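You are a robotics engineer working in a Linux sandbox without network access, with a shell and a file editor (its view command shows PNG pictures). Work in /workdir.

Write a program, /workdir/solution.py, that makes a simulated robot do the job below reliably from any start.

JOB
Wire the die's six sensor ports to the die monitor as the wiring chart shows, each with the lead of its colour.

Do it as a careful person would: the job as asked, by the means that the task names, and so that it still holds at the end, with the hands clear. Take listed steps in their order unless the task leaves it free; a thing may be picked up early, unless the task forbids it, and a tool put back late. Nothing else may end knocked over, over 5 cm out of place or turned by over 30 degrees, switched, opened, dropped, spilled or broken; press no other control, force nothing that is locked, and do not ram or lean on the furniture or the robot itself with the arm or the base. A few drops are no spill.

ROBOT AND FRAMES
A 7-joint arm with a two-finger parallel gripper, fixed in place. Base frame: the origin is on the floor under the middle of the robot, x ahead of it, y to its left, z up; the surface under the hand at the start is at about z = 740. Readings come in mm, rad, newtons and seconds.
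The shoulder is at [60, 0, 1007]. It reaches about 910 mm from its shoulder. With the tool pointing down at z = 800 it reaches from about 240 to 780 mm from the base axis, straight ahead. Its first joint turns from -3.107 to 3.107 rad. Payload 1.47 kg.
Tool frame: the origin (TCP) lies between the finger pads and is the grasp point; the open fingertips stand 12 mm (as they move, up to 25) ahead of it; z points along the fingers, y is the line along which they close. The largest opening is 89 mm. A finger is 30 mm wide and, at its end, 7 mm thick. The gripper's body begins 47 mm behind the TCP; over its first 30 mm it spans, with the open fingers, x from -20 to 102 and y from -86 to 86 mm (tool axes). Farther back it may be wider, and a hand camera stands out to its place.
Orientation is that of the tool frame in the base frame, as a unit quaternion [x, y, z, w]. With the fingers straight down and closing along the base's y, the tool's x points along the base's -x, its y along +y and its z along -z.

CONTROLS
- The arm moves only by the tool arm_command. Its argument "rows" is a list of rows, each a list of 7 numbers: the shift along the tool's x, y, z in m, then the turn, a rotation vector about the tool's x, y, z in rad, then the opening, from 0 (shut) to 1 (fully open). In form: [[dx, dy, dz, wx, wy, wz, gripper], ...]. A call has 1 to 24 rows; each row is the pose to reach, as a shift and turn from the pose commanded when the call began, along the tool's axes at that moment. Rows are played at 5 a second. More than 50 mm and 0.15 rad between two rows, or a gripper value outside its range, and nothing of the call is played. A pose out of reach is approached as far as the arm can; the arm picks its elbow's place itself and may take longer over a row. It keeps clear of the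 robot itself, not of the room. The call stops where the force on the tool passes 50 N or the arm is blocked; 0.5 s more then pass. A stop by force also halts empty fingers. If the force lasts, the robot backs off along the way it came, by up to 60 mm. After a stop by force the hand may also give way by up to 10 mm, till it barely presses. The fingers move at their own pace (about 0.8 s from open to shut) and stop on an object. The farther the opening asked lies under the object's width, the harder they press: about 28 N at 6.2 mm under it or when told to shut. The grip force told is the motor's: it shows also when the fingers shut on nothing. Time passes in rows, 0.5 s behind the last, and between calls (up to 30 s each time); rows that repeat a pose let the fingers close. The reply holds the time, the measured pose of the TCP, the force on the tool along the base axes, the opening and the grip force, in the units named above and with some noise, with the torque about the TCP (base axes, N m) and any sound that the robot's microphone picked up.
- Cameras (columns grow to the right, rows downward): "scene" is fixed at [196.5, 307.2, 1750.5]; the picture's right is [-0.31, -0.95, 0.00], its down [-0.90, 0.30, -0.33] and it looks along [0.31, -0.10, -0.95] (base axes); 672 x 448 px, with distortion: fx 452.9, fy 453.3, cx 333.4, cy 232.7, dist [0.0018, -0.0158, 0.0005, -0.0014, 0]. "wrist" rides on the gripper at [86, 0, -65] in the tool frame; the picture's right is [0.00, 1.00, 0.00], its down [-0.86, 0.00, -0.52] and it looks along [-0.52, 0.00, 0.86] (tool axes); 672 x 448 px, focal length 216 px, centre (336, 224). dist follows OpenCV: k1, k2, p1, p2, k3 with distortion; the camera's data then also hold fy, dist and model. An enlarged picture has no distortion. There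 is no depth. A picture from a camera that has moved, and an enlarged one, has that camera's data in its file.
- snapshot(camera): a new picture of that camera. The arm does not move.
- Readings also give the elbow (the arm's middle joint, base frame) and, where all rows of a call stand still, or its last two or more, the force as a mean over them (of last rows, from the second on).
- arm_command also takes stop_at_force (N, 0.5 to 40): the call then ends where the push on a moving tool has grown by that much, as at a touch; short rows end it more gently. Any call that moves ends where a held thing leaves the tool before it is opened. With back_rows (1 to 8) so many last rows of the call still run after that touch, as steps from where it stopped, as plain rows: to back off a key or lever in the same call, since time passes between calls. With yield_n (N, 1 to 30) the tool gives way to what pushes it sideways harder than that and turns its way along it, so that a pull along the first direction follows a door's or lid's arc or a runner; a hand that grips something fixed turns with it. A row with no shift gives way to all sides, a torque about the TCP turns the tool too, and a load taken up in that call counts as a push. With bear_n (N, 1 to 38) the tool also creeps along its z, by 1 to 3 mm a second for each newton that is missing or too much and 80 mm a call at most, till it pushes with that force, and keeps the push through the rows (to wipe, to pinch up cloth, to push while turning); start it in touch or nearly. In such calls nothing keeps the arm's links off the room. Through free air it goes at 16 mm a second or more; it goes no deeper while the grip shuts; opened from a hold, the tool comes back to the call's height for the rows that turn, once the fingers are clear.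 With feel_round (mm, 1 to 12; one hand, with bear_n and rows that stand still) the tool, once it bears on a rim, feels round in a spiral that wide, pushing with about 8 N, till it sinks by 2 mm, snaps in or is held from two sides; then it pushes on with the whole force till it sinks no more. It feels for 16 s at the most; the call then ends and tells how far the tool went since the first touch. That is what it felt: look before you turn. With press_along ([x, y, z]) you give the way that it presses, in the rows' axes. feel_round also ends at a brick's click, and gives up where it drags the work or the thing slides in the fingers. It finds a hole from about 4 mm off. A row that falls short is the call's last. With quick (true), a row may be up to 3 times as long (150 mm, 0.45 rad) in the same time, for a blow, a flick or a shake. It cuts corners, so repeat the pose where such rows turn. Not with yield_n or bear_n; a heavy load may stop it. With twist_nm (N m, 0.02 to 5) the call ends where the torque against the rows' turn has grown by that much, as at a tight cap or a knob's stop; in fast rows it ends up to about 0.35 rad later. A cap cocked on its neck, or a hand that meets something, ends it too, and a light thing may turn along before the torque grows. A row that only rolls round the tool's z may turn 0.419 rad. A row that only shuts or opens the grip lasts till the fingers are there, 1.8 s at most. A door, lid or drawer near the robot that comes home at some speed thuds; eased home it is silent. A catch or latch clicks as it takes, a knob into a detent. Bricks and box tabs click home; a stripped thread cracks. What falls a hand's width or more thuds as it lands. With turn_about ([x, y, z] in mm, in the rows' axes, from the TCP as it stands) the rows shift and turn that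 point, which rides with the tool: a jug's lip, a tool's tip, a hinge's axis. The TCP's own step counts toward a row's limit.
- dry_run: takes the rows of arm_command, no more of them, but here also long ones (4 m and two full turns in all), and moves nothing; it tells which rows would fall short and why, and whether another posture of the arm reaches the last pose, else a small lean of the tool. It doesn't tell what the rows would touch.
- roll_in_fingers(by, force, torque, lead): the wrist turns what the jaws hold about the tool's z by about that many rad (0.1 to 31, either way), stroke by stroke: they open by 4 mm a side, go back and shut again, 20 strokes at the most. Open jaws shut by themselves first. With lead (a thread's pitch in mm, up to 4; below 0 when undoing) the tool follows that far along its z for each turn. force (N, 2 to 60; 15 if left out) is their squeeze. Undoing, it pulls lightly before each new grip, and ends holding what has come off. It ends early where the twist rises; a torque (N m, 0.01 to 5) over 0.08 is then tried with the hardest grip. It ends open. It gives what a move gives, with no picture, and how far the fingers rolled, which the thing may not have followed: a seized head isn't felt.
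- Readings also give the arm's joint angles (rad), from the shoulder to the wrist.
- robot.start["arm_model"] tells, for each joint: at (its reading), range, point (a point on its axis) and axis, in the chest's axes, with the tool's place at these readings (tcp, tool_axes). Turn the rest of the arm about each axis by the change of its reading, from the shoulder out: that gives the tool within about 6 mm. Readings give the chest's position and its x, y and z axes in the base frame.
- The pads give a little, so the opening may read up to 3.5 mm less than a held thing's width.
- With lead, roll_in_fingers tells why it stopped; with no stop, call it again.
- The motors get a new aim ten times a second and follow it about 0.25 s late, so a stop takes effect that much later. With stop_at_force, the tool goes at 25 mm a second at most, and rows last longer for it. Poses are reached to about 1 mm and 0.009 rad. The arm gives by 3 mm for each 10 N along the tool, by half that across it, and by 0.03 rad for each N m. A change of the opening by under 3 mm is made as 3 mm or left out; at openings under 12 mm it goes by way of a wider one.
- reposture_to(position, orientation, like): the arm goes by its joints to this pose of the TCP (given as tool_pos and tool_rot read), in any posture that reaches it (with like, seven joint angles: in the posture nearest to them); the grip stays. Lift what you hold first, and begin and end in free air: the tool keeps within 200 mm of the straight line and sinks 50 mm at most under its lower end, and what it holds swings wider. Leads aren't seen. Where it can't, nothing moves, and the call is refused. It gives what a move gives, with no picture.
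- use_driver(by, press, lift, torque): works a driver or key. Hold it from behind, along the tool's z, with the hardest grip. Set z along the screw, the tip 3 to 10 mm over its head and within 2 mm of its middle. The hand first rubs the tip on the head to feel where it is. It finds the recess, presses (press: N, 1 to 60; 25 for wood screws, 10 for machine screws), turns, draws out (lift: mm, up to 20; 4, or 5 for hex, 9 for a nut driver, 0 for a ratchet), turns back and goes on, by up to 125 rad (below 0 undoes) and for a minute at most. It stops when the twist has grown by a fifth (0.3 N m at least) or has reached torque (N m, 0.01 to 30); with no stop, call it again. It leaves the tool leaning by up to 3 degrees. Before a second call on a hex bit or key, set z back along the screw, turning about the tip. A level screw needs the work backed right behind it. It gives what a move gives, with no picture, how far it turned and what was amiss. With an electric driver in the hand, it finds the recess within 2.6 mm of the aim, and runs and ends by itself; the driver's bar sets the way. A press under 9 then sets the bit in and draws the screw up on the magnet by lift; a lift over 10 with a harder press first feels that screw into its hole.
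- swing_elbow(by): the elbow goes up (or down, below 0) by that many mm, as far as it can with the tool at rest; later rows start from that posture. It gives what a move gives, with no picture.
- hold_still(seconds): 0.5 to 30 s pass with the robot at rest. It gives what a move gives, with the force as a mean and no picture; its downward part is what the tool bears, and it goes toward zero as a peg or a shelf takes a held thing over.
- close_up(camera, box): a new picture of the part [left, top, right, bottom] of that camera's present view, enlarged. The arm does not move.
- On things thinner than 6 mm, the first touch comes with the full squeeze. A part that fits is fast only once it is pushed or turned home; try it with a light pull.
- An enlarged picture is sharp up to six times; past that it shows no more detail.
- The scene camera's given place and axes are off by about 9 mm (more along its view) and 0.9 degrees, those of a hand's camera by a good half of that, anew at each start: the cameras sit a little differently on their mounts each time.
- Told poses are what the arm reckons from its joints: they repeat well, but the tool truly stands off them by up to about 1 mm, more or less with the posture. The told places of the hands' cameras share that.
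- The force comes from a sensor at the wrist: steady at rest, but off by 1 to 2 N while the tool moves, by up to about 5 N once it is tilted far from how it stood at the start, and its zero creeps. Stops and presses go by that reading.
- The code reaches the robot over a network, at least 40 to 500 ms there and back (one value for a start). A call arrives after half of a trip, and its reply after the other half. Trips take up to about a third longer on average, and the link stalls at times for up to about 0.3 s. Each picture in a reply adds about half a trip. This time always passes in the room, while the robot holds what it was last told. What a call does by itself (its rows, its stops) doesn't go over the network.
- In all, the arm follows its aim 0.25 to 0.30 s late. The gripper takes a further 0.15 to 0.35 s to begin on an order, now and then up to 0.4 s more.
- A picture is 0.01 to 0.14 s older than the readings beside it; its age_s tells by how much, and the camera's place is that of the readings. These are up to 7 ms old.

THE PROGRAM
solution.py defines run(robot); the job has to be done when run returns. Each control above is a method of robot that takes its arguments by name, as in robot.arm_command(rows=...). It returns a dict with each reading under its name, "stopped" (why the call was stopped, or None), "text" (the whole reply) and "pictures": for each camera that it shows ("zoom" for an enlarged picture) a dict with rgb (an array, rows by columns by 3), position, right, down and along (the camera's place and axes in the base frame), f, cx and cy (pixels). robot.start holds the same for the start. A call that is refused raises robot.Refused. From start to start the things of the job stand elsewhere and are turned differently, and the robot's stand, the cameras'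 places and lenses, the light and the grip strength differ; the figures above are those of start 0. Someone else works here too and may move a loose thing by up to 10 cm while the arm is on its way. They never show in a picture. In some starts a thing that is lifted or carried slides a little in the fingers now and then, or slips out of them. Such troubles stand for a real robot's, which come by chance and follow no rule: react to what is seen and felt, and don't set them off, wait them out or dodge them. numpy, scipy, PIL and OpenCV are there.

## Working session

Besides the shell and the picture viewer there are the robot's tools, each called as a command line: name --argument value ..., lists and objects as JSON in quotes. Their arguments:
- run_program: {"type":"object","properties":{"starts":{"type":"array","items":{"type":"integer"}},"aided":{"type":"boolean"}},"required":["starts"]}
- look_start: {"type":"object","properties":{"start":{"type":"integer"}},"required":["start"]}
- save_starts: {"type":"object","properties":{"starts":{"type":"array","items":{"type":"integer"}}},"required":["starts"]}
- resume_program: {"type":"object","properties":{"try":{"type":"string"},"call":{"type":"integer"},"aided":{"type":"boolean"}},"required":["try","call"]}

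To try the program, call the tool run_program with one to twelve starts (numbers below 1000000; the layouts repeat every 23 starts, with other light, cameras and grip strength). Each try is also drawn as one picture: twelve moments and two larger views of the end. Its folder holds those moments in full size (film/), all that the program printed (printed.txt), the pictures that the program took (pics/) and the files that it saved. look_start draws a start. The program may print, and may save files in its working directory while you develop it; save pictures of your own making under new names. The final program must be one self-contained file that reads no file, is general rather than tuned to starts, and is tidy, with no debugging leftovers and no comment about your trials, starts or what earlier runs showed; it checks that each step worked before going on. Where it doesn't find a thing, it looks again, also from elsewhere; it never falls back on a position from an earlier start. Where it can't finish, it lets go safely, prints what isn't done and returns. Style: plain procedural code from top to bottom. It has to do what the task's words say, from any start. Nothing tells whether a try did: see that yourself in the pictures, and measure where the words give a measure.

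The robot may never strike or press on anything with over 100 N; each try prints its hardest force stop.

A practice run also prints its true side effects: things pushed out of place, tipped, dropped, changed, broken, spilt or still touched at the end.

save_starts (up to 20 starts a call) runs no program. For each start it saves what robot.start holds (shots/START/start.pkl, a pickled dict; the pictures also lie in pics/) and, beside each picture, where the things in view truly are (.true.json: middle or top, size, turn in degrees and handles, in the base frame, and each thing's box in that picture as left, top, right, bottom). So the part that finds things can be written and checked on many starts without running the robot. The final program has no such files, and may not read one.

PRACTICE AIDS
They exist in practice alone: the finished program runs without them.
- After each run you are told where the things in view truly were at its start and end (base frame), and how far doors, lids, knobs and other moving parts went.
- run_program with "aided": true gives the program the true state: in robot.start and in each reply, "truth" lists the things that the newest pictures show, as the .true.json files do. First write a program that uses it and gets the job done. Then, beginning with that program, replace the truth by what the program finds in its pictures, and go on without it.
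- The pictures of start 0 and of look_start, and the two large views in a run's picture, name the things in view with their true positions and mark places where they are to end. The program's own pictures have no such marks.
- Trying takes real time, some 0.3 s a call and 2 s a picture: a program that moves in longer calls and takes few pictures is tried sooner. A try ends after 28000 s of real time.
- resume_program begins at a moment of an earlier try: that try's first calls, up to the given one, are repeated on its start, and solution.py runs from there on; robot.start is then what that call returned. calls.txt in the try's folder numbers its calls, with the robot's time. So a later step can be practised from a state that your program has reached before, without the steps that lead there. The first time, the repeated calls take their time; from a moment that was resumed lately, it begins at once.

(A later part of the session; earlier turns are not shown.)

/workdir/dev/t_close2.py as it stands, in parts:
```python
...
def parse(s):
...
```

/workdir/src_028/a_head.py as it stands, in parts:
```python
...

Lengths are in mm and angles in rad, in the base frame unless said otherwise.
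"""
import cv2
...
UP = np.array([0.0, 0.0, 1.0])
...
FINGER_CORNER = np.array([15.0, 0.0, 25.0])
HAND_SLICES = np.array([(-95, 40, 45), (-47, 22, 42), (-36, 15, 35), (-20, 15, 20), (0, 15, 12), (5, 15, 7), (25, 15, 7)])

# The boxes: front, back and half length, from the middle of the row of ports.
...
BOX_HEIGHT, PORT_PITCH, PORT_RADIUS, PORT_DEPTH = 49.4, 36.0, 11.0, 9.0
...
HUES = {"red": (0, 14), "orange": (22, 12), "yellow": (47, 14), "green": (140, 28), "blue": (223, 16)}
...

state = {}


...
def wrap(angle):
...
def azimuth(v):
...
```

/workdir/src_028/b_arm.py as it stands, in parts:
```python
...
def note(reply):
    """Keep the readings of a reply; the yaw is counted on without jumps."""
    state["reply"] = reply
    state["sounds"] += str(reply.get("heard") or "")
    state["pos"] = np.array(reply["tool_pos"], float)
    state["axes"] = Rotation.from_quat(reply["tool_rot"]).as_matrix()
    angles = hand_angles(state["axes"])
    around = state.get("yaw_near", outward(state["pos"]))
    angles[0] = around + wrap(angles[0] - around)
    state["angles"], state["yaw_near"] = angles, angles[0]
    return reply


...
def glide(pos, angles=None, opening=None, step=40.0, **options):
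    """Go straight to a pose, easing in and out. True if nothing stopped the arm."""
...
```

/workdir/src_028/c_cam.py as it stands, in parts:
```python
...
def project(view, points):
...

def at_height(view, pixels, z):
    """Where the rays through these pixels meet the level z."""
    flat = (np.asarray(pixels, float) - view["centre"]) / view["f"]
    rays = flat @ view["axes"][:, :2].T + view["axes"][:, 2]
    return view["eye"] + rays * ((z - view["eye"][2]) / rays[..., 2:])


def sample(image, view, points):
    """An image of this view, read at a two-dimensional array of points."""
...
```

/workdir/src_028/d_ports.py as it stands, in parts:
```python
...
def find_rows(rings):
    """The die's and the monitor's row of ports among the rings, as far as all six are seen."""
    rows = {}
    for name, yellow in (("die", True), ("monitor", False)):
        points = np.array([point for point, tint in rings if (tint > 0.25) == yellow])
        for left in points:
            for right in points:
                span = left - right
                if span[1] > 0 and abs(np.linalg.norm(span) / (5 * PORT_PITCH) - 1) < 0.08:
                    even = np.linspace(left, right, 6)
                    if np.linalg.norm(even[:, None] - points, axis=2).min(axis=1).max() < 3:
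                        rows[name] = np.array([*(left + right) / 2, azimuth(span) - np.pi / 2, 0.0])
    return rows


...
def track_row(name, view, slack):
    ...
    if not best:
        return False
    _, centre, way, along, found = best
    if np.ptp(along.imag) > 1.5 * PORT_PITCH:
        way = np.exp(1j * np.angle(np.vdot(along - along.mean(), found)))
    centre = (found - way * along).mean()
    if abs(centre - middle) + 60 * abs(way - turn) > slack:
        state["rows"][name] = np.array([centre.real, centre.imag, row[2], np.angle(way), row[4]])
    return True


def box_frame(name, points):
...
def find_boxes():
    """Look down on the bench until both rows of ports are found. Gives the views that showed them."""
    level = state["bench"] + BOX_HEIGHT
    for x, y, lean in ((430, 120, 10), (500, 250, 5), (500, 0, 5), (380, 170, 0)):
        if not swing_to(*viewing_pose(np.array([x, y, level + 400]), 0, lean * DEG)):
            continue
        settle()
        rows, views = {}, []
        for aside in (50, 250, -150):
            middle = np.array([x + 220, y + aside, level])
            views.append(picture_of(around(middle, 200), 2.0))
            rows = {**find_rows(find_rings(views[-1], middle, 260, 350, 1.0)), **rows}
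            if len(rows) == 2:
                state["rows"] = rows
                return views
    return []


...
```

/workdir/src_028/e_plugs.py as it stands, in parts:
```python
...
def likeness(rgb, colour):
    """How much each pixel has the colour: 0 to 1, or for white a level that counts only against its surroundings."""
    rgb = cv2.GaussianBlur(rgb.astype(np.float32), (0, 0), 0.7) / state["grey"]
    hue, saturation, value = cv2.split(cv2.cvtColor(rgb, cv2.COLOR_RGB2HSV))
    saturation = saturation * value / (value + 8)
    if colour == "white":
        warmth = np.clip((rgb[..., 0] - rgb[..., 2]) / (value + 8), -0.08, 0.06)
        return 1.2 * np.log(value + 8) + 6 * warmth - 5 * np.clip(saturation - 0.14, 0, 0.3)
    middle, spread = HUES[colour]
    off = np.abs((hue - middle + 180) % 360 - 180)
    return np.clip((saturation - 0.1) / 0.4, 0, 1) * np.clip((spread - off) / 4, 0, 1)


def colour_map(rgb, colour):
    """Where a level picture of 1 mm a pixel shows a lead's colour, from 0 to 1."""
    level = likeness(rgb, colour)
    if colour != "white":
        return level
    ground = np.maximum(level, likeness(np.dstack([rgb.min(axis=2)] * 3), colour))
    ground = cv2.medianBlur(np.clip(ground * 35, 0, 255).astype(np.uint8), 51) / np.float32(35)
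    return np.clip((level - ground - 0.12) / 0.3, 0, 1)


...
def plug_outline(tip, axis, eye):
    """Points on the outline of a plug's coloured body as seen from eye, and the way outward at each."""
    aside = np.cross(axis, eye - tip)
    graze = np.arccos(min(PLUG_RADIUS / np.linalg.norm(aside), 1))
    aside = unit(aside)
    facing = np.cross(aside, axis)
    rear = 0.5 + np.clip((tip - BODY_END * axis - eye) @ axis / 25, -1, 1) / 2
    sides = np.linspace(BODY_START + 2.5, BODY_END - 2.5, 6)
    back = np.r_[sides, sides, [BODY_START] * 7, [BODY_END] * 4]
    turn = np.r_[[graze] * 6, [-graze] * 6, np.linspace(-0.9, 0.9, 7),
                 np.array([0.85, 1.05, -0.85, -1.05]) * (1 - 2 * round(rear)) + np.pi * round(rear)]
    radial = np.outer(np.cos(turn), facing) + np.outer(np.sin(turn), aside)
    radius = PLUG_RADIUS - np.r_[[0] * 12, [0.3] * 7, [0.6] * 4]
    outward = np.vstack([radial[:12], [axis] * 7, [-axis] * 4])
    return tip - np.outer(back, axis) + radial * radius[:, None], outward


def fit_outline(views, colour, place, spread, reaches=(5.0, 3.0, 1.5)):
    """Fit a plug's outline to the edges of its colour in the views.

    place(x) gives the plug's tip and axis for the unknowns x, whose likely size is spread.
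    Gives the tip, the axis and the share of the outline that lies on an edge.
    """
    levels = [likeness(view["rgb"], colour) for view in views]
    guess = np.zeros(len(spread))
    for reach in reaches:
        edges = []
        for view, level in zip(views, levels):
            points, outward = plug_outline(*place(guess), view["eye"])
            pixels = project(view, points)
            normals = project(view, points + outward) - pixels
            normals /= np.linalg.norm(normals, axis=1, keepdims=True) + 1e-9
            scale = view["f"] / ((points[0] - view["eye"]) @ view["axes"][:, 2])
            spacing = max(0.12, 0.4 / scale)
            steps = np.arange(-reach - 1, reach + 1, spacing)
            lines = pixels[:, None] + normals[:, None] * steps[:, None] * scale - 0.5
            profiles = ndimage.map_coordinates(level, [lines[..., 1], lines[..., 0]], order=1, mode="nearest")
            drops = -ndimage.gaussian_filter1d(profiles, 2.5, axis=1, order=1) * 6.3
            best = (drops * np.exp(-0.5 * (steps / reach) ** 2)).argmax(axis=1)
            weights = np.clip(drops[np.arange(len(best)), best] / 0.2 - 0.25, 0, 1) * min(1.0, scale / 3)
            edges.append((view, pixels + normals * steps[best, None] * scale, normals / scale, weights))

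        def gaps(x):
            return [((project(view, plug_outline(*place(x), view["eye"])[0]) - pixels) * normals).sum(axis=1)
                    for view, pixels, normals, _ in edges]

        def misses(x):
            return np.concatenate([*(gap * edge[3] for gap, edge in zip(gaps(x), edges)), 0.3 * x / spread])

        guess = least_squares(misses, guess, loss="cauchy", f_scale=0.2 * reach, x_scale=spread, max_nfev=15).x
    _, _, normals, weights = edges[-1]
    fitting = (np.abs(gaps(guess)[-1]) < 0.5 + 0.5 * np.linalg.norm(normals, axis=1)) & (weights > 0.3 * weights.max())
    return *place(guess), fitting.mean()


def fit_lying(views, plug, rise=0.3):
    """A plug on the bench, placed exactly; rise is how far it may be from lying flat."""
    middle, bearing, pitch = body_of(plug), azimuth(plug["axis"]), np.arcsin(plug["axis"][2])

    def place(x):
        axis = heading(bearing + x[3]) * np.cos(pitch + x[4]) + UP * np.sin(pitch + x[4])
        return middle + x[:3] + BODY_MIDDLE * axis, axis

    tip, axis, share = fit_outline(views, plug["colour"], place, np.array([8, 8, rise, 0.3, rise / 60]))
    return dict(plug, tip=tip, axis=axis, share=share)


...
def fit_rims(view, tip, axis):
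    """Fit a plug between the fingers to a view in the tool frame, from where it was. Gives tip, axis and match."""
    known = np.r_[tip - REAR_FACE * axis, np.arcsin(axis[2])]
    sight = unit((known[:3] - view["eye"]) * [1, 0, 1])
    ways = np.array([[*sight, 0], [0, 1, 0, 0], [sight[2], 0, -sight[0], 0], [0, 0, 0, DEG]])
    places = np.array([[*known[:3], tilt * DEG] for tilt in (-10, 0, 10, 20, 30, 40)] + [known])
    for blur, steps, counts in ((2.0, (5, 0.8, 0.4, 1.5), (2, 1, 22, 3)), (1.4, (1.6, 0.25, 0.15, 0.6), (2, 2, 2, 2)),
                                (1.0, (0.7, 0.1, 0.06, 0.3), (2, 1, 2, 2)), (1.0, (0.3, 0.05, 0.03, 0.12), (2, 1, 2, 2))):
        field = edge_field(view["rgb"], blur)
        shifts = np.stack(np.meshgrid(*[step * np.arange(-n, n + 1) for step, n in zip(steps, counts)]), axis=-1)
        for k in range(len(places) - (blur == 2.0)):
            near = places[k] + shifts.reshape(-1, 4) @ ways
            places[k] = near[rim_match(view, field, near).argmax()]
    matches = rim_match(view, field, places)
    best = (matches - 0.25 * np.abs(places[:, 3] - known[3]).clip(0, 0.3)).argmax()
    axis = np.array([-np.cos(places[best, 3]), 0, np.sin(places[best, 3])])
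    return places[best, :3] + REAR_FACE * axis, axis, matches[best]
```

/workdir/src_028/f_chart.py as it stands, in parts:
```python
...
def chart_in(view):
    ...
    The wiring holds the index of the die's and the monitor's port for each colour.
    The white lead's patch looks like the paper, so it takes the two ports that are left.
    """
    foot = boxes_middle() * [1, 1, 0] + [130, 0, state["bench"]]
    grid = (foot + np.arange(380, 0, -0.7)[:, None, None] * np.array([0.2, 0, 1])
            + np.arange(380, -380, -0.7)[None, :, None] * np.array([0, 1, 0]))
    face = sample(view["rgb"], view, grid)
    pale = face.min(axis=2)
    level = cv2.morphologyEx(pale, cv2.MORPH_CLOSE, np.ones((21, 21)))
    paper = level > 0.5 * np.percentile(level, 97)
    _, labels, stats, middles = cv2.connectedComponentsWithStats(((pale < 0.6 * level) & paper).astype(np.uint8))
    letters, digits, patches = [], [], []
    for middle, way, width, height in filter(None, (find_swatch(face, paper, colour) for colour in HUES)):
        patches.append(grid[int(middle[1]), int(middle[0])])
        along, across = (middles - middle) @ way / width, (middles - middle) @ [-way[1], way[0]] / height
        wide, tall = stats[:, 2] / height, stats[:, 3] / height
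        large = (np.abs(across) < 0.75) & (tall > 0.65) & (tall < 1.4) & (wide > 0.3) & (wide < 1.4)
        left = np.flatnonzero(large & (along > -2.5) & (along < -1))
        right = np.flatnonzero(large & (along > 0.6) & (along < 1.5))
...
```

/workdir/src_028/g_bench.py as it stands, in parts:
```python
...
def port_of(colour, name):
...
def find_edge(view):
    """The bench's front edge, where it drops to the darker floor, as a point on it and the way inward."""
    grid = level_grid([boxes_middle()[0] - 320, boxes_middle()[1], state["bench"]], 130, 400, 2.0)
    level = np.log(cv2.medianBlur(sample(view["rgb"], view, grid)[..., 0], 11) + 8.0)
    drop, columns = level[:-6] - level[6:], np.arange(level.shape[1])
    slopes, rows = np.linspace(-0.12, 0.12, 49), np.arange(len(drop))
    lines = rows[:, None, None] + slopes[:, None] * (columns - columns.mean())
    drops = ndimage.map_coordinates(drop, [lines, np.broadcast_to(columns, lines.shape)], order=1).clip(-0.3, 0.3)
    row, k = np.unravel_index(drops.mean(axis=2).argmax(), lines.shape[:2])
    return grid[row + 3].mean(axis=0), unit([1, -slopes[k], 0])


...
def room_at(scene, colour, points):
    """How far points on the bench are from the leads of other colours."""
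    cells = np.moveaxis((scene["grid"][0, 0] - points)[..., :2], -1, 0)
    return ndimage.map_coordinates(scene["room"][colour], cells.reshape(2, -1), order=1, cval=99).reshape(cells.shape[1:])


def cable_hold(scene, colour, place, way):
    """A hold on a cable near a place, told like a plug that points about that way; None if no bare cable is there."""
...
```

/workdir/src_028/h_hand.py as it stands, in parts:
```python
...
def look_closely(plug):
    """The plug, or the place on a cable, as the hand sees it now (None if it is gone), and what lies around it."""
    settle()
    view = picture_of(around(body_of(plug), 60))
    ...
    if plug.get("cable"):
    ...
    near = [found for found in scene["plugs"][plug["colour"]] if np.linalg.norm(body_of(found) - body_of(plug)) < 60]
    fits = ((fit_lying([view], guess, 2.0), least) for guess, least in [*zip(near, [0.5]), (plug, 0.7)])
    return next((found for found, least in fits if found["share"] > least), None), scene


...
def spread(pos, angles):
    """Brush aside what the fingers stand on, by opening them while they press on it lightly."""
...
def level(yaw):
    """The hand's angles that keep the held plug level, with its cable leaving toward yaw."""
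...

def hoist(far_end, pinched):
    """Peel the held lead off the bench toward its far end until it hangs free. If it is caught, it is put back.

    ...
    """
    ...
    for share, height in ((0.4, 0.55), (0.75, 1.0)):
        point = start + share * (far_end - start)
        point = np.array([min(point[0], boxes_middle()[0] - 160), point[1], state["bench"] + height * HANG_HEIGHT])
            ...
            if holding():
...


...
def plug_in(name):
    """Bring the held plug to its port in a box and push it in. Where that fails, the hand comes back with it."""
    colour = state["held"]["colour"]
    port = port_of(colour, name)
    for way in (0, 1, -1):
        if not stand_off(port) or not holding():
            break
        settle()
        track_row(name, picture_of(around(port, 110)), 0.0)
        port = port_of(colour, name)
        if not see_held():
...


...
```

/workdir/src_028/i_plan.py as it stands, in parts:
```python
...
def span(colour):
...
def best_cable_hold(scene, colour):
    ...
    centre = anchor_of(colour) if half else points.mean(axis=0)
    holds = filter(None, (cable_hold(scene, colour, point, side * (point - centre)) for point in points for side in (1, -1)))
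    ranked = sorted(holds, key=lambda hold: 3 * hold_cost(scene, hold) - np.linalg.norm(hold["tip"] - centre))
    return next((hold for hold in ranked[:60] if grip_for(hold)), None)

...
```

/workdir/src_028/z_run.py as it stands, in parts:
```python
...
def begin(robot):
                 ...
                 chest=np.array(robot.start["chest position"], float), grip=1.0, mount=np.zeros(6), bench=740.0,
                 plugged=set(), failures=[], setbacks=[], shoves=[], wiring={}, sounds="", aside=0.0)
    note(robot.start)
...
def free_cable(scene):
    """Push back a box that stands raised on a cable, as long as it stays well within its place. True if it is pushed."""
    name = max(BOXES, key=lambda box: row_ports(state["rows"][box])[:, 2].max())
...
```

```bash
cd /workdir && python3 - <<'E'
import re
def sub(path, pairs):
    s=open(path).read()
    for a,b in pairs:
        assert s.count(a)==1,(path,a,s.count(a))
        s=s.replace(a,b)
    open(path,'w').write(s)

sub('src/a_head.py',[
('''Lengths are in mm and angles in rad, in the base frame unless said otherwise.
"""''','''The hand camera finds the ports, is calibrated on them and reads the chart. Then, lead by lead, the hand takes a plug,
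lifts its lead clear of the others and pushes the plug into its port until it clicks; the other plug follows.

Lengths are in mm and angles in rad, in the base frame unless said otherwise.
"""'''),
('''HAND_SLICES = np.array([(-95, 40, 45), (-47, 22, 42), (-36, 15, 35), (-20, 15, 20), (0, 15, 12), (5, 15, 7), (25, 15, 7)])''',
'''HAND_SLICES = np.array([(-95, 40, 45), (-47, 22, 42), (-36, 15, 35), (-20, 15, 20), (0, 15, 12), (5, 15, 7),
                        (25, 15, 7)])'''),
('''state = {}
''','''# What is known of the robot and the bench; begin() sets it up.
state = {}
'''),
])
sub('src/b_arm.py',[
('''    around = state.get("yaw_near", outward(state["pos"]))
    angles[0] = around + wrap(angles[0] - around)''','''    near = state.get("yaw_near", outward(state["pos"]))
    angles[0] = near + wrap(angles[0] - near)'''),
])
sub('src/c_cam.py',[
('''def at_height(view, pixels, z):
    """Where the rays through these pixels meet the level z."""
    flat = (np.asarray(pixels, float) - view["centre"]) / view["f"]
    rays = flat @ view["axes"][:, :2].T + view["axes"][:, 2]
    return view["eye"] + rays * ((z - view["eye"][2]) / rays[..., 2:])


''',''),
])
sub('src/d_ports.py',[
('''                span = left - right
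                if span[1] > 0 and abs(np.linalg.norm(span) / (5 * PORT_PITCH) - 1) < 0.08:''','''                line = left - right
                if line[1] > 0 and abs(np.linalg.norm(line) / (5 * PORT_PITCH) - 1) < 0.08:'''),
('azimuth(span) - np.pi / 2','azimuth(line) - np.pi / 2'),
('''    level = state["bench"] + BOX_HEIGHT''','''    top = state["bench"] + BOX_HEIGHT'''),
('np.array([x, y, level + 400])','np.array([x, y, top + 400])'),
('y + aside, level])','y + aside, top])'),
])
sub('src/e_plugs.py',[
('''    middle, spread = HUES[colour]''','''    middle, width = HUES[colour]'''),
('np.clip((spread - off) / 4, 0, 1)','np.clip((width - off) / 4, 0, 1)'),
('''    level = likeness(rgb, colour)
    if colour != "white":
        return level
    ground = np.maximum(level, likeness''','''    shown = likeness(rgb, colour)
    if colour != "white":
        return shown
    ground = np.maximum(shown, likeness'''),
('np.clip((level - ground - 0.12) / 0.3, 0, 1)','np.clip((shown - ground - 0.12) / 0.3, 0, 1)'),
('''    outward = np.vstack([radial[:12], [axis] * 7, [-axis] * 4])
    return tip - np.outer(back, axis) + radial * radius[:, None], outward''','''    ways_out = np.vstack([radial[:12], [axis] * 7, [-axis] * 4])
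    return tip - np.outer(back, axis) + radial * radius[:, None], ways_out'''),
('def fit_outline(views, colour, place, spread, reaches','def fit_outline(views, colour, place, sizes, reaches'),
('for the unknowns x, whose likely size is spread.','for the unknowns x, which are likely to be of these sizes.'),
('''    levels = [likeness(view["rgb"], colour) for view in views]
    guess = np.zeros(len(spread))''','''    images = [likeness(view["rgb"], colour) for view in views]
    guess = np.zeros(len(sizes))'''),
('''        for view, level in zip(views, levels):
            points, outward = plug_outline''','''        for view, image in zip(views, images):
            points, ways_out = plug_outline'''),
('project(view, points + outward)','project(view, points + ways_out)'),
('ndimage.map_coordinates(level, [lines','ndimage.map_coordinates(image, [lines'),
('0.3 * x / spread','0.3 * x / sizes'),
('x_scale=spread','x_scale=sizes'),
('''def fit_lying(views, plug, rise=0.3):
    """A plug on the bench, placed exactly; rise is how far it may be from lying flat."""''','''def fit_lying(views, plug):
    """A plug that lies on the bench, or nearly so, placed exactly."""'''),
('np.array([8, 8, rise, 0.3, rise / 60])','np.array([8, 8, 2, 0.3, 1 / 30])'),
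('''    for blur, steps, counts in ((2.0, (5, 0.8, 0.4, 1.5), (2, 1, 22, 3)), (1.4, (1.6, 0.25, 0.15, 0.6), (2, 2, 2, 2)),
                                (1.0, (0.7, 0.1, 0.06, 0.3), (2, 1, 2, 2)), (1.0, (0.3, 0.05, 0.03, 0.12), (2, 1, 2, 2))):''',
'''    for blur, steps, counts in ((2.0, (5, 0.8, 0.4, 1.5), (2, 1, 22, 3)),
                                (1.4, (1.6, 0.25, 0.15, 0.6), (2, 2, 2, 2)),
                                (1.0, (0.7, 0.1, 0.06, 0.3), (2, 1, 2, 2)),
                                (1.0, (0.3, 0.05, 0.03, 0.12), (2, 1, 2, 2))):'''),
])
sub('src/f_chart.py',[
('''    level = cv2.morphologyEx(pale, cv2.MORPH_CLOSE, np.ones((21, 21)))
    paper = level > 0.5 * np.percentile(level, 97)''','''    blank = cv2.morphologyEx(pale, cv2.MORPH_CLOSE, np.ones((21, 21)))
    paper = blank > 0.5 * np.percentile(blank, 97)'''),
('(pale < 0.6 * level)','(pale < 0.6 * blank)'),
])
sub('src/g_bench.py',[
('''    level = np.log(cv2.medianBlur(sample(view["rgb"], view, grid)[..., 0], 11) + 8.0)
    drop, columns = level[:-6] - level[6:], np.arange(level.shape[1])''','''    light = np.log(cv2.medianBlur(sample(view["rgb"], view, grid)[..., 0], 11) + 8.0)
    drop, columns = light[:-6] - light[6:], np.arange(light.shape[1])'''),
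('''    return ndimage.map_coordinates(scene["room"][colour], cells.reshape(2, -1), order=1, cval=99).reshape(cells.shape[1:])''',
'''    room = ndimage.map_coordinates(scene["room"][colour], cells.reshape(2, -1), order=1, cval=99)
    return room.reshape(cells.shape[1:])'''),
])
sub('src/h_hand.py',[
('fit_lying([view], guess, 2.0)','fit_lying([view], guess)'),
('def hoist(far_end, pinched):','def hoist(end, pinched):'),
('start + share * (far_end - start)','start + share * (end - start)'),
('''    """Bring the held plug to its port in a box and push it in. Where that fails, the hand comes back with it."""
    colour = state["held"]["colour"]
    port = port_of(colour, name)
    for way in (0, 1, -1):
''','''    """Bring the held plug to its port in a box and push it in. Where that fails, the hand comes back with it.

    A port that has not taken its plug may have a cable across it, so it is swept before the next push.
    """
    colour = state["held"]["colour"]
    port = port_of(colour, name)
    for _ in range(3):
        way = (0, 1, -1)[state["blocked"].count((colour, name)) % 3]
'''),
('''            return True
        glide(state["pos"] + 10 * UP, stop_at_force=10)''','''            return True
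        state["blocked"].append((colour, name))
        glide(state["pos"] + 10 * UP, stop_at_force=10)'''),
])
sub('src/i_plan.py',[
('''    holds = filter(None, (cable_hold(scene, colour, point, side * (point - centre)) for point in points for side in (1, -1)))
''','''    holds = filter(None, (cable_hold(scene, colour, point, side * (point - centre))
                          for point in points for side in (1, -1)))
'''),
])
sub('src/z_run.py',[
('plugged=set(), failures=[], setbacks=[], shoves=[], wiring={}, sounds="", aside=0.0)','plugged=set(), failures=[], setbacks=[], blocked=[], shoves=[], wiring={}, sounds="", aside=0.0)'),
('"""Push back a box that stands raised on a cable, as long as it stays well within its place. True if it is pushed."""','"""Push back a box that stands raised on a cable, as long as it stays within its place. True if it is pushed."""'),
])
E
cat src/*.py > solution.py && python3 -c "import ast;ast.parse(open('solution.py').read())" && awk 'length>120' solution.py; tail -c 300 solution.py | cat -A | tail -5; grep -n -B3 '^# -----' solution.py | head -60
```

```text
    except robot.Refused as refusal:$
        undone = [f"the wiring is unfinished: the robot refused a step ({refusal})"]$
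        if state["grip"] == 0:$
            set_down()$
    print("Not done: " + "; ".join(undone) + "." if undone else "All six leads are plugged in as the chart shows.")$
82-    return azimuth(point - SHOULDER)
83-
84-
85:# ---------------------------------------------------------------- moving the arm
--
210-    return np.asarray(eye, float) - hand_axes(angles) @ CAMERA_MOUNT, angles
211-
212-
213:# ---------------------------------------------------------------- pictures
--
260-    return point + radius * np.vstack([np.eye(3), -np.eye(3)])
261-
262-
263:# ---------------------------------------------------------------- ports
--
444-    return False
445-
446-
447:# ---------------------------------------------------------------- finding plugs
--
621-    return places[best, :3] + REAR_FACE * axis, axis, matches[best]
622-
623-
624:# ---------------------------------------------------------------- the chart
--
710-    return next(filter(None, readings[::-1]), None)
711-
712-
713:# ---------------------------------------------------------------- what lies on the bench
--
864-    return map_leads(views, level_grid([middle[0] - 150, middle[1], state["bench"] + PLUG_RADIUS], 260, 560, 1.0))
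865-
866-
867:# ---------------------------------------------------------------- handling a plug
--
1245-            glide(state["pos"] + 3.5 * back + np.clip(0.4 * (force[2] - 0.75 * force @ back), -2, 6) * UP)
1246-        glide(state["pos"] - 45 * back)
1247-        rise()
1248:# ---------------------------------------------------------------- choosing the next step
--
1342-    return next(filter(None, (best_cable_hold(scene, o) if isinstance(o, str) else o for o in ranked)), None)
1343-
1344-
1345:# ---------------------------------------------------------------- the job
```

```bash
cd /workdir && printf '\n\n' >> src/h_hand.py && cat src/*.py > solution.py && sed -n 1244,1252p solution.py && cp solution.py sol_029.py && rm -rf src_029 && cp -r src src_029
```

```text
                break
            glide(state["pos"] + 3.5 * back + np.clip(0.4 * (force[2] - 0.75 * force @ back), -2, 6) * UP)
        glide(state["pos"] - 45 * back)
        rise()


# ---------------------------------------------------------------- choosing the next step

def spot_cost(scene, colour, spots):
```

run_program --starts '[1000,1001,1002,1003,1004,1005,1006,1007,1008,1009,1010,1011]'

```text
start 1000: the program ran to its end; ended at 1116 s after 512 calls; force stops 0; side effects: none; picture: runs/029_start1000/film.png
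truly, at the start (base frame, mm): yellow lead middle [456.0, 231.0, 743.0]; yellow plug middle [471.0, 502.0, 747.0], turned -3.0 degrees; yellow plug middle [440.0, -40.0, 747.0], turned 177.0 degrees; blue lead middle [335.0, 131.0, 746.0]; blue plug middle [503.0, 245.0, 751.0], turned 82.0 degrees; blue plug middle [302.0, -99.0, 747.0], turned 5.0 degrees; red lead middle [512.0, 80.0, 743.0]; red plug middle [509.0, 351.0, 747.0], turned -1.0 degrees; red plug middle [510.0, -192.0, 747.0], turned 180.0 degrees; green lead middle [328.0, 249.0, 744.0]; green plug middle [305.0, 493.0, 747.0], turned 174.0 degrees; green plug middle [447.0, 40.0, 751.0], turned 47.0 degrees; white lead middle [525.0, 179.0, 743.0]; white plug middle [521.0, 430.0, 747.0], turned -178.0 degrees; white plug middle [528.0, -73.0, 747.0], turned -178.0 degrees; orange lead middle [387.0, 226.0, 743.0]
truly, at the end (base frame, mm): yellow lead middle [685.0, 163.0, 835.0]; yellow plug middle [600.0, 241.0, 808.0], turned -117.0 degrees; yellow plug middle [601.0, 79.0, 809.0], turned -4.0 degrees; blue lead middle [660.0, 196.0, 840.0]; blue plug middle [601.0, 44.0, 809.0], turned -32.0 degrees; blue plug middle [597.0, 349.0, 808.0], turned -133.0 degrees; red lead middle [694.0, 86.0, 844.0]; red plug middle [601.0, 169.0, 808.0], turned 14.0 degrees; red plug middle [603.0, 7.0, 808.0], turned -124.0 degrees; green lead middle [654.0, 157.0, 840.0]; green plug middle [598.0, 312.0, 808.0], turned 14.0 degrees; green plug middle [604.0, -29.0, 809.0], turned -100.0 degrees; white lead middle [675.0, 75.0, 849.0]; white plug middle [601.0, 205.0, 809.0], turned 32.0 degrees; white plug middle [607.0, -65.0, 809.0], turned -176.0 degrees; orange lead middle [662.0, 99.0, 845.0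]
All six leads are plugged in as the chart shows.

start 1001: the program ran to its end; ended at 1329 s after 561 calls; force stops 0; side effects: none; picture: runs/029_start1001/film.png
truly, at the start (base frame, mm): yellow lead middle [386.0, 230.0, 743.0]; yellow plug middle [386.0, 502.0, 747.0], turned 0.0 degrees; yellow plug middle [386.0, -42.0, 747.0], turned -180.0 degrees; blue lead middle [293.0, 139.0, 743.0]; blue plug middle [277.0, 390.0, 747.0], turned 4.0 degrees; blue plug middle [309.0, -113.0, 747.0], turned -176.0 degrees; red lead middle [483.0, 294.0, 744.0]; red plug middle [473.0, 562.0, 747.0], turned -5.0 degrees; red plug middle [470.0, 27.0, 747.0], turned 168.0 degrees; green lead middle [309.0, 320.0, 748.0]; green plug middle [279.0, 563.0, 747.0], turned 173.0 degrees; green plug middle [358.0, 78.0, 747.0], turned 0.0 degrees; white lead middle [466.0, 178.0, 743.0]; white plug middle [492.0, 426.0, 747.0], turned 0.0 degrees; white plug middle [446.0, -72.0, 747.0], turned 175.0 degrees; orange lead middle [320.0, 352.0, 743.0]
truly, at the end (base frame, mm): yellow lead middle [648.0, 271.0, 832.0]; yellow plug middle [576.0, 359.0, 808.0], turned 33.0 degrees; yellow plug middle [560.0, 198.0, 808.0], turned -103.0 degrees; blue lead middle [620.0, 326.0, 843.0]; blue plug middle [563.0, 467.0, 808.0], turned 39.0 degrees; blue plug middle [557.0, 162.0, 808.0], turned -129.0 degrees; red lead middle [610.0, 246.0, 817.0]; red plug middle [585.0, 288.0, 808.0], turned 41.0 degrees; red plug middle [553.0, 127.0, 808.0], turned -64.0 degrees; green lead middle [609.0, 272.0, 847.0]; green plug middle [567.0, 430.0, 809.0], turned 21.0 degrees; green plug middle [550.0, 91.0, 808.0], turned -91.0 degrees; white lead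 middle [587.0, 190.0, 872.0]; white plug middle [580.0, 324.0, 808.0], turned 37.0 degrees; white plug middle [545.0, 55.0, 809.0], turned -94.0 degrees; orange lead middle [583.0, 203.0, 835.0]
All six leads are plugged in as the chart shows.

start 1002: the program ran to its end; ended at 1251 s after 555 calls; force stops 0; side effects: none; picture: runs/029_start1002/film.png
truly, at the start (base frame, mm): yellow lead middle [390.0, 219.0, 743.0]; yellow plug middle [388.0, 491.0, 747.0], turned 0.0 degrees; yellow plug middle [392.0, -52.0, 747.0], turned -180.0 degrees; blue lead middle [267.0, 102.0, 743.0]; blue plug middle [263.0, 354.0, 747.0], turned -179.0 degrees; blue plug middle [272.0, -149.0, 747.0], turned 1.0 degrees; red lead middle [451.0, 237.0, 743.0]; red plug middle [429.0, 508.0, 747.0], turned 4.0 degrees; red plug middle [470.0, -34.0, 747.0], turned -176.0 degrees; green lead middle [486.0, 60.0, 743.0]; green plug middle [473.0, 311.0, 747.0], turned 3.0 degrees; green plug middle [499.0, -192.0, 747.0], turned -177.0 degrees; white lead middle [423.0, 180.0, 743.0]; white plug middle [423.0, 432.0, 747.0], turned 0.0 degrees; white plug middle [423.0, -72.0, 747.0], turned -179.0 degrees; orange lead middle [318.0, 269.0, 743.0]
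truly, at the end (base frame, mm): yellow lead middle [661.0, 250.0, 852.0]; yellow plug middle [569.0, 322.0, 809.0], turned 4.0 degrees; yellow plug middle [573.0, 140.0, 809.0], turned -160.0 degrees; blue lead middle [620.0, 280.0, 843.0]; blue plug middle [557.0, 429.0, 809.0], turned 31.0 degrees; blue plug middle [572.0, 105.0, 809.0], turned -150.0 degrees; red lead middle [658.0, 142.0, 853.0]; red plug middle [577.0, 251.0, 809.0], turned 32.0 degrees; red plug middle [568.0, 68.0, 809.0], turned -117.0 degrees; green lead middle [612.0, 224.0, 850.0]; green plug middle [562.0, 393.0, 809.0], turned 30.0 degrees; green plug middle [567.0, 33.0, 809.0], turned -129.0 degrees; white lead middle [638.0, 148.0, 847.0]; white plug middle [574.0, 286.0, 809.0], turned 33.0 degrees; white plug middle [563.0, -3.0, 809.0], turned 178.0 degrees; orange lead middle [613.0, 172.0, 837.0]
All six leads are plugged in as the chart shows.

start 1003: the program ran to its end; ended at 1172 s after 532 calls; force stops 0; side effects: none; picture: runs/029_start1003/film.png
truly, at the start (base frame, mm): yellow lead middle [440.0, 240.0, 743.0]; yellow plug middle [440.0, 512.0, 747.0], turned 0.0 degrees; yellow plug middle [440.0, -31.0, 747.0], turned 180.0 degrees; blue lead middle [329.0, 215.0, 743.0]; blue plug middle [330.0, 467.0, 747.0], turned -180.0 degrees; blue plug middle [329.0, -37.0, 747.0], turned 0.0 degrees; red lead middle [546.0, 353.0, 743.0]; red plug middle [506.0, 590.0, 747.0], turned 178.0 degrees; red plug middle [731.0, 282.0, 747.0], turned 117.0 degrees; green lead middle [397.0, 299.0, 743.0]; green plug middle [401.0, 551.0, 747.0], turned -1.0 degrees; green plug middle [394.0, 47.0, 747.0], turned 180.0 degrees; white lead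 middle [481.0, 172.0, 743.0]; white plug middle [471.0, 424.0, 747.0], turned 4.0 degrees; white plug middle [499.0, -78.0, 747.0], turned -169.0 degrees; orange lead middle [375.0, 152.0, 743.0]
truly, at the end (base frame, mm): yellow lead middle [668.0, 274.0, 837.0]; yellow plug middle [590.0, 362.0, 808.0], turned 24.0 degrees; yellow plug middle [584.0, 183.0, 808.0], turned -142.0 degrees; blue lead middle [645.0, 316.0, 841.0]; blue plug middle [591.0, 469.0, 809.0], turned 24.0 degrees; blue plug middle [592.0, 148.0, 808.0], turned -149.0 degrees; red lead middle [666.0, 223.0, 806.0]; red plug middle [591.0, 289.0, 808.0], turned -3.0 degrees; red plug middle [599.0, 113.0, 808.0], turned -21.0 degrees; green lead middle [619.0, 247.0, 853.0]; green plug middle [591.0, 434.0, 808.0], turned -4.0 degrees; green plug middle [605.0, 77.0, 808.0], turned -173.0 degrees; white lead middle [669.0, 190.0, 851.0]; white plug middle [590.0, 325.0, 808.0], turned 24.0 degrees; white plug middle [613.0, 42.0, 808.0], turned -163.0 degrees; orange lead middle [651.0, 216.0, 841.0]
All six leads are plugged in as the chart shows.

start 1004: the program ran to its end; ended at 1272 s after 601 calls; force stops 0; side effects: none; picture: runs/029_start1004/film.png
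truly, at the start (base frame, mm): yellow lead middle [544.0, 129.0, 746.0]; yellow plug middle [527.0, 400.0, 747.0], turned -1.0 degrees; yellow plug middle [529.0, -140.0, 747.0], turned 173.0 degrees; blue lead middle [407.0, 117.0, 743.0]; blue plug middle [404.0, 369.0, 747.0], turned -179.0 degrees; blue plug middle [411.0, -135.0, 747.0], turned 1.0 degrees; red lead middle [610.0, 134.0, 743.0]; red plug middle [608.0, 406.0, 747.0], turned 0.0 degrees; red plug middle [609.0, -138.0, 747.0], turned -180.0 degrees; green lead middle [531.0, 46.0, 745.0]; green plug middle [445.0, 280.0, 748.0], turned 28.0 degrees; green plug middle [568.0, -201.0, 747.0], turned -177.0 degrees; white lead middle [593.0, 247.0, 743.0]; white plug middle [597.0, 499.0, 747.0], turned -1.0 degrees; white plug middle [590.0, -5.0, 747.0], turned 180.0 degrees; orange lead middle [483.0, 191.0, 743.0]
truly, at the end (base frame, mm): yellow lead middle [758.0, 147.0, 823.0]; yellow plug middle [710.0, 269.0, 809.0], turned 20.0 degrees; yellow plug middle [682.0, 92.0, 808.0], turned -140.0 degrees; blue lead middle [737.0, 226.0, 825.0]; blue plug middle [680.0, 372.0, 808.0], turned 33.0 degrees; blue plug middle [682.0, 57.0, 809.0], turned -137.0 degrees; red lead middle [782.0, 126.0, 849.0]; red plug middle [731.0, 199.0, 808.0], turned 51.0 degrees; red plug middle [680.0, 20.0, 808.0], turned 111.0 degrees; green lead middle [736.0, 152.0, 854.0]; green plug middle [691.0, 337.0, 808.0], turned 44.0 degrees; green plug middle [681.0, -15.0, 808.0], turned -169.0 degrees; white lead middle [758.0, 101.0, 823.0]; white plug middle [722.0, 235.0, 809.0], turned 29.0 degrees; white plug middle [681.0, -51.0, 808.0], turned -94.0 degrees; orange lead middle [694.0, 121.0, 836.0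]
All six leads are plugged in as the chart shows.

start 1005: the program ran to its end; ended at 1336 s after 592 calls; force stops 0; side effects: none; picture: runs/029_start1005/film.png
truly, at the start (base frame, mm): yellow lead middle [528.0, -7.0, 743.0]; yellow plug middle [532.0, 264.0, 747.0], turned -1.0 degrees; yellow plug middle [527.0, -279.0, 747.0], turned 180.0 degrees; blue lead middle [311.0, 119.0, 743.0]; blue plug middle [312.0, 370.0, 747.0], turned 180.0 degrees; blue plug middle [311.0, -133.0, 747.0], turned 0.0 degrees; red lead middle [550.0, 159.0, 744.0]; red plug middle [598.0, 427.0, 747.0], turned -9.0 degrees; red plug middle [502.0, -108.0, 747.0], turned 175.0 degrees; green lead middle [400.0, 43.0, 743.0]; green plug middle [412.0, 294.0, 747.0], turned 174.0 degrees; green plug middle [395.0, -209.0, 747.0], turned -1.0 degrees; white lead middle [493.0, 160.0, 743.0]; white plug middle [530.0, 409.0, 747.0], turned -9.0 degrees; white plug middle [456.0, -89.0, 747.0], turned 172.0 degrees; orange lead middle [378.0, 131.0, 743.0]
truly, at the end (base frame, mm): yellow lead middle [681.0, 84.0, 857.0]; yellow plug middle [605.0, 187.0, 808.0], turned -14.0 degrees; yellow plug middle [575.0, 25.0, 808.0], turned 105.0 degrees; blue lead middle [660.0, 126.0, 848.0]; blue plug middle [617.0, 294.0, 808.0], turned -13.0 degrees; blue plug middle [575.0, -11.0, 808.0], turned 178.0 degrees; red lead middle [662.0, 23.0, 852.0]; red plug middle [597.0, 115.0, 808.0], turned 102.0 degrees; red plug middle [575.0, -47.0, 808.0], turned -106.0 degrees; green lead middle [651.0, 75.0, 846.0]; green plug middle [613.0, 257.0, 809.0], turned -34.0 degrees; green plug middle [576.0, -82.0, 808.0], turned -177.0 degrees; white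 lead middle [661.0, 9.0, 850.0]; white plug middle [601.0, 151.0, 808.0], turned 27.0 degrees; white plug middle [575.0, -119.0, 808.0], turned 164.0 degrees; orange lead middle [645.0, 44.0, 831.0]
All six leads are plugged in as the chart shows.

start 1006: the program ran to its end; ended at 1474 s after 644 calls; force stops 0; side effects: none; picture: runs/029_start1006/film.png
truly, at the start (base frame, mm): yellow lead middle [472.0, 387.0, 743.0]; yellow plug middle [451.0, 658.0, 747.0], turned -176.0 degrees; yellow plug middle [488.0, 117.0, 747.0], turned -176.0 degrees; blue lead middle [354.0, 255.0, 743.0]; blue plug middle [348.0, 506.0, 747.0], turned -177.0 degrees; blue plug middle [357.0, 3.0, 747.0], turned 1.0 degrees; red lead middle [568.0, 312.0, 743.0]; red plug middle [611.0, 568.0, 748.0], turned -8.0 degrees; red plug middle [563.0, 46.0, 747.0], turned 176.0 degrees; green lead middle [463.0, 293.0, 744.0]; green plug middle [515.0, 536.0, 747.0], turned 160.0 degrees; green plug middle [449.0, 42.0, 747.0], turned -2.0 degrees; white lead middle [581.0, 398.0, 743.0]; white plug middle [642.0, 642.0, 747.0], turned 166.0 degrees; white plug middle [537.0, 150.0, 747.0], turned -7.0 degrees; orange lead middle [378.0, 352.0, 743.0]
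truly, at the end (base frame, mm): yellow lead middle [661.0, 292.0, 825.0]; yellow plug middle [643.0, 400.0, 809.0], turned 18.0 degrees; yellow plug middle [630.0, 218.0, 809.0], turned -134.0 degrees; blue lead middle [701.0, 345.0, 848.0]; blue plug middle [655.0, 508.0, 809.0], turned 15.0 degrees; blue plug middle [632.0, 182.0, 809.0], turned -153.0 degrees; red lead middle [700.0, 271.0, 823.0]; red plug middle [637.0, 328.0, 809.0], turned 40.0 degrees; red plug middle [630.0, 146.0, 809.0], turned -86.0 degrees; green lead middle [693.0, 284.0, 854.0]; green plug middle [652.0, 471.0, 809.0], turned -38.0 degrees; green plug middle [632.0, 110.0, 808.0], turned -133.0 degrees; white lead middle [709.0, 214.0, 850.0]; white plug middle [641.0, 364.0, 808.0], turned -10.0 degrees; white plug middle [632.0, 74.0, 808.0], turned -149.0 degrees; orange lead middle [693.0, 230.0, 852.0]
All six leads are plugged in as the chart shows.

start 1007: the program ran to its end; ended at 1468 s after 734 calls; force stops 0; side effects: none; picture: runs/029_start1007/film.png
truly, at the start (base frame, mm): yellow lead middle [419.0, 409.0, 744.0]; yellow plug middle [373.0, 676.0, 747.0], turned -173.0 degrees; yellow plug middle [444.0, 140.0, 747.0], turned 1.0 degrees; blue lead middle [325.0, 253.0, 743.0]; blue plug middle [319.0, 505.0, 747.0], turned -179.0 degrees; blue plug middle [331.0, 2.0, 747.0], turned 1.0 degrees; red lead middle [559.0, 368.0, 743.0]; red plug middle [616.0, 633.0, 747.0], turned -10.0 degrees; red plug middle [464.0, 117.0, 748.0], turned 151.0 degrees; green lead middle [395.0, 267.0, 743.0]; green plug middle [419.0, 514.0, 747.0], turned 166.0 degrees; green plug middle [396.0, 16.0, 747.0], turned -1.0 degrees; white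 lead middle [508.0, 229.0, 743.0]; white plug middle [483.0, 480.0, 747.0], turned 2.0 degrees; white plug middle [530.0, -21.0, 747.0], turned -177.0 degrees; orange lead middle [363.0, 200.0, 743.0]
truly, at the end (base frame, mm): yellow lead middle [694.0, 353.0, 808.0]; yellow plug middle [632.0, 422.0, 808.0], turned 17.0 degrees; yellow plug middle [615.0, 246.0, 808.0], turned -58.0 degrees; blue lead middle [654.0, 361.0, 876.0]; blue plug middle [633.0, 531.0, 809.0], turned 20.0 degrees; blue plug middle [616.0, 209.0, 808.0], turned -102.0 degrees; red lead middle [606.0, 322.0, 810.0]; red plug middle [631.0, 350.0, 809.0], turned -98.0 degrees; red plug middle [616.0, 174.0, 808.0], turned -62.0 degrees; green lead middle [643.0, 329.0, 874.0]; green plug middle [632.0, 494.0, 809.0], turned 16.0 degrees; green plug middle [617.0, 138.0, 808.0], turned -107.0 degrees; white lead middle [661.0, 261.0, 860.0]; white plug middle [630.0, 386.0, 809.0], turned 22.0 degrees; white plug middle [617.0, 102.0, 808.0], turned -107.0 degrees; orange lead middle [685.0, 257.0, 849.0]
All six leads are plugged in as the chart shows.

start 1008: the program ran to its end; ended at 1624 s after 789 calls; force stops 0; side effects: none; picture: runs/029_start1008/film.png
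truly, at the start (base frame, mm): yellow lead middle [441.0, 340.0, 743.0]; yellow plug middle [451.0, 608.0, 747.0], turned -13.0 degrees; yellow plug middle [439.0, 69.0, 747.0], turned 178.0 degrees; blue lead middle [314.0, 283.0, 743.0]; blue plug middle [321.0, 535.0, 747.0], turned 179.0 degrees; blue plug middle [308.0, 31.0, 747.0], turned -2.0 degrees; red lead middle [517.0, 319.0, 743.0]; red plug middle [518.0, 591.0, 747.0], turned 0.0 degrees; red plug middle [513.0, 47.0, 747.0], turned 180.0 degrees; green lead middle [407.0, 257.0, 743.0]; green plug middle [409.0, 508.0, 747.0], turned -1.0 degrees; green plug middle [405.0, 5.0, 747.0], turned -180.0 degrees; white lead middle [534.0, 201.0, 744.0]; white plug middle [727.0, 263.0, 770.0], turned 32.0 degrees; white plug middle [470.0, -7.0, 747.0], turned 4.0 degrees; orange lead middle [377.0, 321.0, 743.0]
truly, at the end (base frame, mm): yellow lead middle [681.0, 314.0, 848.0]; yellow plug middle [578.0, 386.0, 809.0], turned 23.0 degrees; yellow plug middle [599.0, 224.0, 808.0], turned -124.0 degrees; blue lead middle [644.0, 348.0, 837.0]; blue plug middle [576.0, 494.0, 809.0], turned 24.0 degrees; blue plug middle [595.0, 188.0, 809.0], turned -166.0 degrees; red lead middle [650.0, 254.0, 858.0]; red plug middle [580.0, 314.0, 808.0], turned 176.0 degrees; red plug middle [590.0, 152.0, 808.0], turned -114.0 degrees; green lead middle [640.0, 286.0, 842.0]; green plug middle [577.0, 458.0, 809.0], turned -5.0 degrees; green plug middle [587.0, 116.0, 809.0], turned -170.0 degrees; white lead middle [657.0, 224.0, 851.0]; white plug middle [580.0, 350.0, 809.0], turned -4.0 degrees; white plug middle [582.0, 81.0, 809.0], turned -139.0 degrees; orange lead middle [637.0, 245.0, 837.0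]
All six leads are plugged in as the chart shows.

start 1009: the program ran to its end; ended at 1185 s after 588 calls; force stops 0; side effects: none; picture: runs/029_start1009/film.png
truly, at the start (base frame, mm): yellow lead middle [485.0, 201.0, 743.0]; yellow plug middle [486.0, 473.0, 747.0], turned 0.0 degrees; yellow plug middle [485.0, -71.0, 747.0], turned 180.0 degrees; blue lead middle [355.0, 122.0, 744.0]; blue plug middle [379.0, 371.0, 748.0], turned -24.0 degrees; blue plug middle [351.0, -128.0, 747.0], turned 177.0 degrees; red lead middle [568.0, 180.0, 743.0]; red plug middle [569.0, 451.0, 747.0], turned 0.0 degrees; red plug middle [564.0, -92.0, 747.0], turned 179.0 degrees; green lead middle [451.0, 195.0, 743.0]; green plug middle [451.0, 447.0, 747.0], turned 0.0 degrees; green plug middle [450.0, -56.0, 747.0], turned -180.0 degrees; white lead middle [530.0, 120.0, 743.0]; white plug middle [533.0, 372.0, 747.0], turned -1.0 degrees; white plug middle [527.0, -131.0, 747.0], turned 180.0 degrees; orange lead middle [378.0, 240.0, 743.0]
truly, at the end (base frame, mm): yellow lead middle [668.0, 215.0, 824.0]; yellow plug middle [653.0, 320.0, 809.0], turned 42.0 degrees; yellow plug middle [633.0, 136.0, 808.0], turned -156.0 degrees; blue lead middle [712.0, 254.0, 850.0]; blue plug middle [671.0, 427.0, 809.0], turned 9.0 degrees; blue plug middle [633.0, 100.0, 808.0], turned 180.0 degrees; red lead middle [727.0, 148.0, 859.0]; red plug middle [642.0, 249.0, 809.0], turned 30.0 degrees; red plug middle [632.0, 64.0, 809.0], turned -163.0 degrees; green lead middle [697.0, 200.0, 847.0]; green plug middle [665.0, 391.0, 809.0], turned -20.0 degrees; green plug middle [632.0, 29.0, 809.0], turned -177.0 degrees; white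 lead middle [711.0, 139.0, 846.0]; white plug middle [649.0, 285.0, 809.0], turned 31.0 degrees; white plug middle [631.0, -8.0, 809.0], turned -174.0 degrees; orange lead middle [689.0, 142.0, 853.0]
All six leads are plugged in as the chart shows.

start 1010: the program ran to its end; ended at 1254 s after 534 calls; force stops 0; side effects: none; picture: runs/029_start1010/film.png
truly, at the start (base frame, mm): yellow lead middle [527.0, 204.0, 745.0]; yellow plug middle [532.0, 475.0, 747.0], turned -8.0 degrees; yellow plug middle [508.0, -62.0, 747.0], turned 158.0 degrees; blue lead middle [430.0, 27.0, 746.0]; blue plug middle [557.0, -18.0, 748.0], turned 14.0 degrees; blue plug middle [361.0, -164.0, 747.0], turned 0.0 degrees; red lead middle [565.0, 48.0, 743.0]; red plug middle [557.0, 320.0, 747.0], turned 1.0 degrees; red plug middle [571.0, -223.0, 747.0], turned -179.0 degrees; green lead middle [460.0, 22.0, 743.0]; green plug middle [440.0, 273.0, 747.0], turned -9.0 degrees; green plug middle [481.0, -229.0, 747.0], turned 1.0 degrees; white lead middle [498.0, 118.0, 743.0]; white plug middle [492.0, 360.0, 747.0], turned 168.0 degrees; white plug middle [510.0, -123.0, 747.0], turned -15.0 degrees; orange lead middle [375.0, 154.0, 743.0]
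truly, at the end (base frame, mm): yellow lead middle [732.0, 121.0, 849.0]; yellow plug middle [652.0, 203.0, 808.0], turned 98.0 degrees; yellow plug middle [643.0, 46.0, 808.0], turned 90.0 degrees; blue lead middle [707.0, 157.0, 845.0]; blue plug middle [640.0, 310.0, 808.0], turned -34.0 degrees; blue plug middle [640.0, 11.0, 808.0], turned -144.0 degrees; red lead middle [738.0, 47.0, 835.0]; red plug middle [660.0, 131.0, 808.0], turned 7.0 degrees; red plug middle [638.0, -25.0, 808.0], turned -128.0 degrees; green lead middle [697.0, 110.0, 852.0]; green plug middle [644.0, 274.0, 808.0], turned 36.0 degrees; green plug middle [636.0, -61.0, 808.0], turned 164.0 degrees; white lead middle [716.0, 32.0, 868.0]; white plug middle [656.0, 167.0, 808.0], turned 45.0 degrees; white plug middle [633.0, -97.0, 808.0], turned 160.0 degrees; orange lead middle [703.0, 57.0, 844.0]
All six leads are plugged in as the chart shows.

start 1011: the program ran to its end; ended at 1281 s after 593 calls; force stops 0; side effects: none; picture: runs/029_start1011/film.png
truly, at the start (base frame, mm): yellow lead middle [546.0, 171.0, 743.0]; yellow plug middle [561.0, 442.0, 747.0], turned -6.0 degrees; yellow plug middle [526.0, -98.0, 747.0], turned 176.0 degrees; blue lead middle [436.0, 187.0, 743.0]; blue plug middle [451.0, 439.0, 747.0], turned 177.0 degrees; blue plug middle [421.0, -64.0, 747.0], turned -4.0 degrees; red lead middle [659.0, 136.0, 743.0]; red plug middle [714.0, 402.0, 747.0], turned 167.0 degrees; red plug middle [637.0, -134.0, 747.0], turned 0.0 degrees; green lead middle [499.0, 80.0, 743.0]; green plug middle [499.0, 332.0, 747.0], turned -1.0 degrees; green plug middle [499.0, -172.0, 747.0], turned -179.0 degrees; white lead middle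 [598.0, 185.0, 743.0]; white plug middle [623.0, 435.0, 747.0], turned -6.0 degrees; white plug middle [572.0, -65.0, 747.0], turned 175.0 degrees; orange lead middle [509.0, 20.0, 745.0]
truly, at the end (base frame, mm): yellow lead middle [812.0, 96.0, 851.0]; yellow plug middle [733.0, 199.0, 808.0], turned 9.0 degrees; yellow plug middle [705.0, 26.0, 808.0], turned -143.0 degrees; blue lead middle [787.0, 140.0, 854.0]; blue plug middle [739.0, 307.0, 808.0], turned -10.0 degrees; blue plug middle [708.0, -9.0, 808.0], turned 177.0 degrees; red lead middle [812.0, 49.0, 867.0]; red plug middle [728.0, 127.0, 808.0], turned 11.0 degrees; red plug middle [711.0, -45.0, 808.0], turned -178.0 degrees; green lead middle [779.0, 85.0, 851.0]; green plug middle [737.0, 270.0, 808.0], turned -31.0 degrees; green plug middle [715.0, -81.0, 808.0], turned 176.0 degrees; white lead middle [796.0, 23.0, 855.0]; white plug middle [731.0, 163.0, 808.0], turned 12.0 degrees; white plug middle [719.0, -117.0, 808.0], turned -155.0 degrees; orange lead middle [776.0, 54.0, 844.0]
All six leads are plugged in as the chart shows.
```

```bash
cd /workdir && python3 - <<'E'
from PIL import Image
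im=Image.open('runs/029_start1000/film.png'); print(im.size)
E
ls runs/029_start1000/film runs/029_start1000/pics | head -30; ls runs/029_start1000/pics | tail -8; sed -n 1,200p dev/load.py | grep -n "def ends" -A25
```

```text
(1280, 1000)
runs/029_start1000/film:
00_0s.png
01_37s.png
02_64s.png
03_130s.png
04_191s.png
05_239s.png
06_357s.png
07_449s.png
08_627s.png
09_870s.png
10_971s.png
11_1116s.png

runs/029_start1000/pics:
000_scene.json
000_scene.png
000_wrist.json
000_wrist.png
003_zoom.json
003_zoom.png
007_zoom.json
007_zoom.png
011_zoom.json
011_zoom.png
014_zoom.json
014_zoom.png
019_zoom.json
019_zoom.png
023_zoom.json
545_zoom.json
545_zoom.png
546_zoom.json
546_zoom.png
563_zoom.json
563_zoom.png
564_zoom.json
564_zoom.png
97:def ends(runs,cols=3):
98-    ims=[]
99-    for run in runs:
100-        n=[int(l.split()[0]) for l in open(f'/workdir/runs/{run}/calls.txt') if 'close_up' in l][-1]
101-        try: restore(run,n-3)
102-        except Exception: pass
103-        m=boxes_middle(); g=level_grid(m+[30,0,0],90,290,1.1); top=np.zeros(g.shape,np.uint8)
104-        for k in (n-1,n):
105-            v=at_call(run,k); sh=sample(np.full(v['rgb'].shape[:2],255,np.uint8),v,g)==255; top[sh]=sample(v['rgb'],v,g)[sh]
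106-        top=np.clip(top*(120/np.median(top)),0,255).astype(np.uint8); cv2.putText(top,run[9:],(3,14),0,0.5,(255,0,255),1); ims.append(top)
107-    mont(ims,cols)
```

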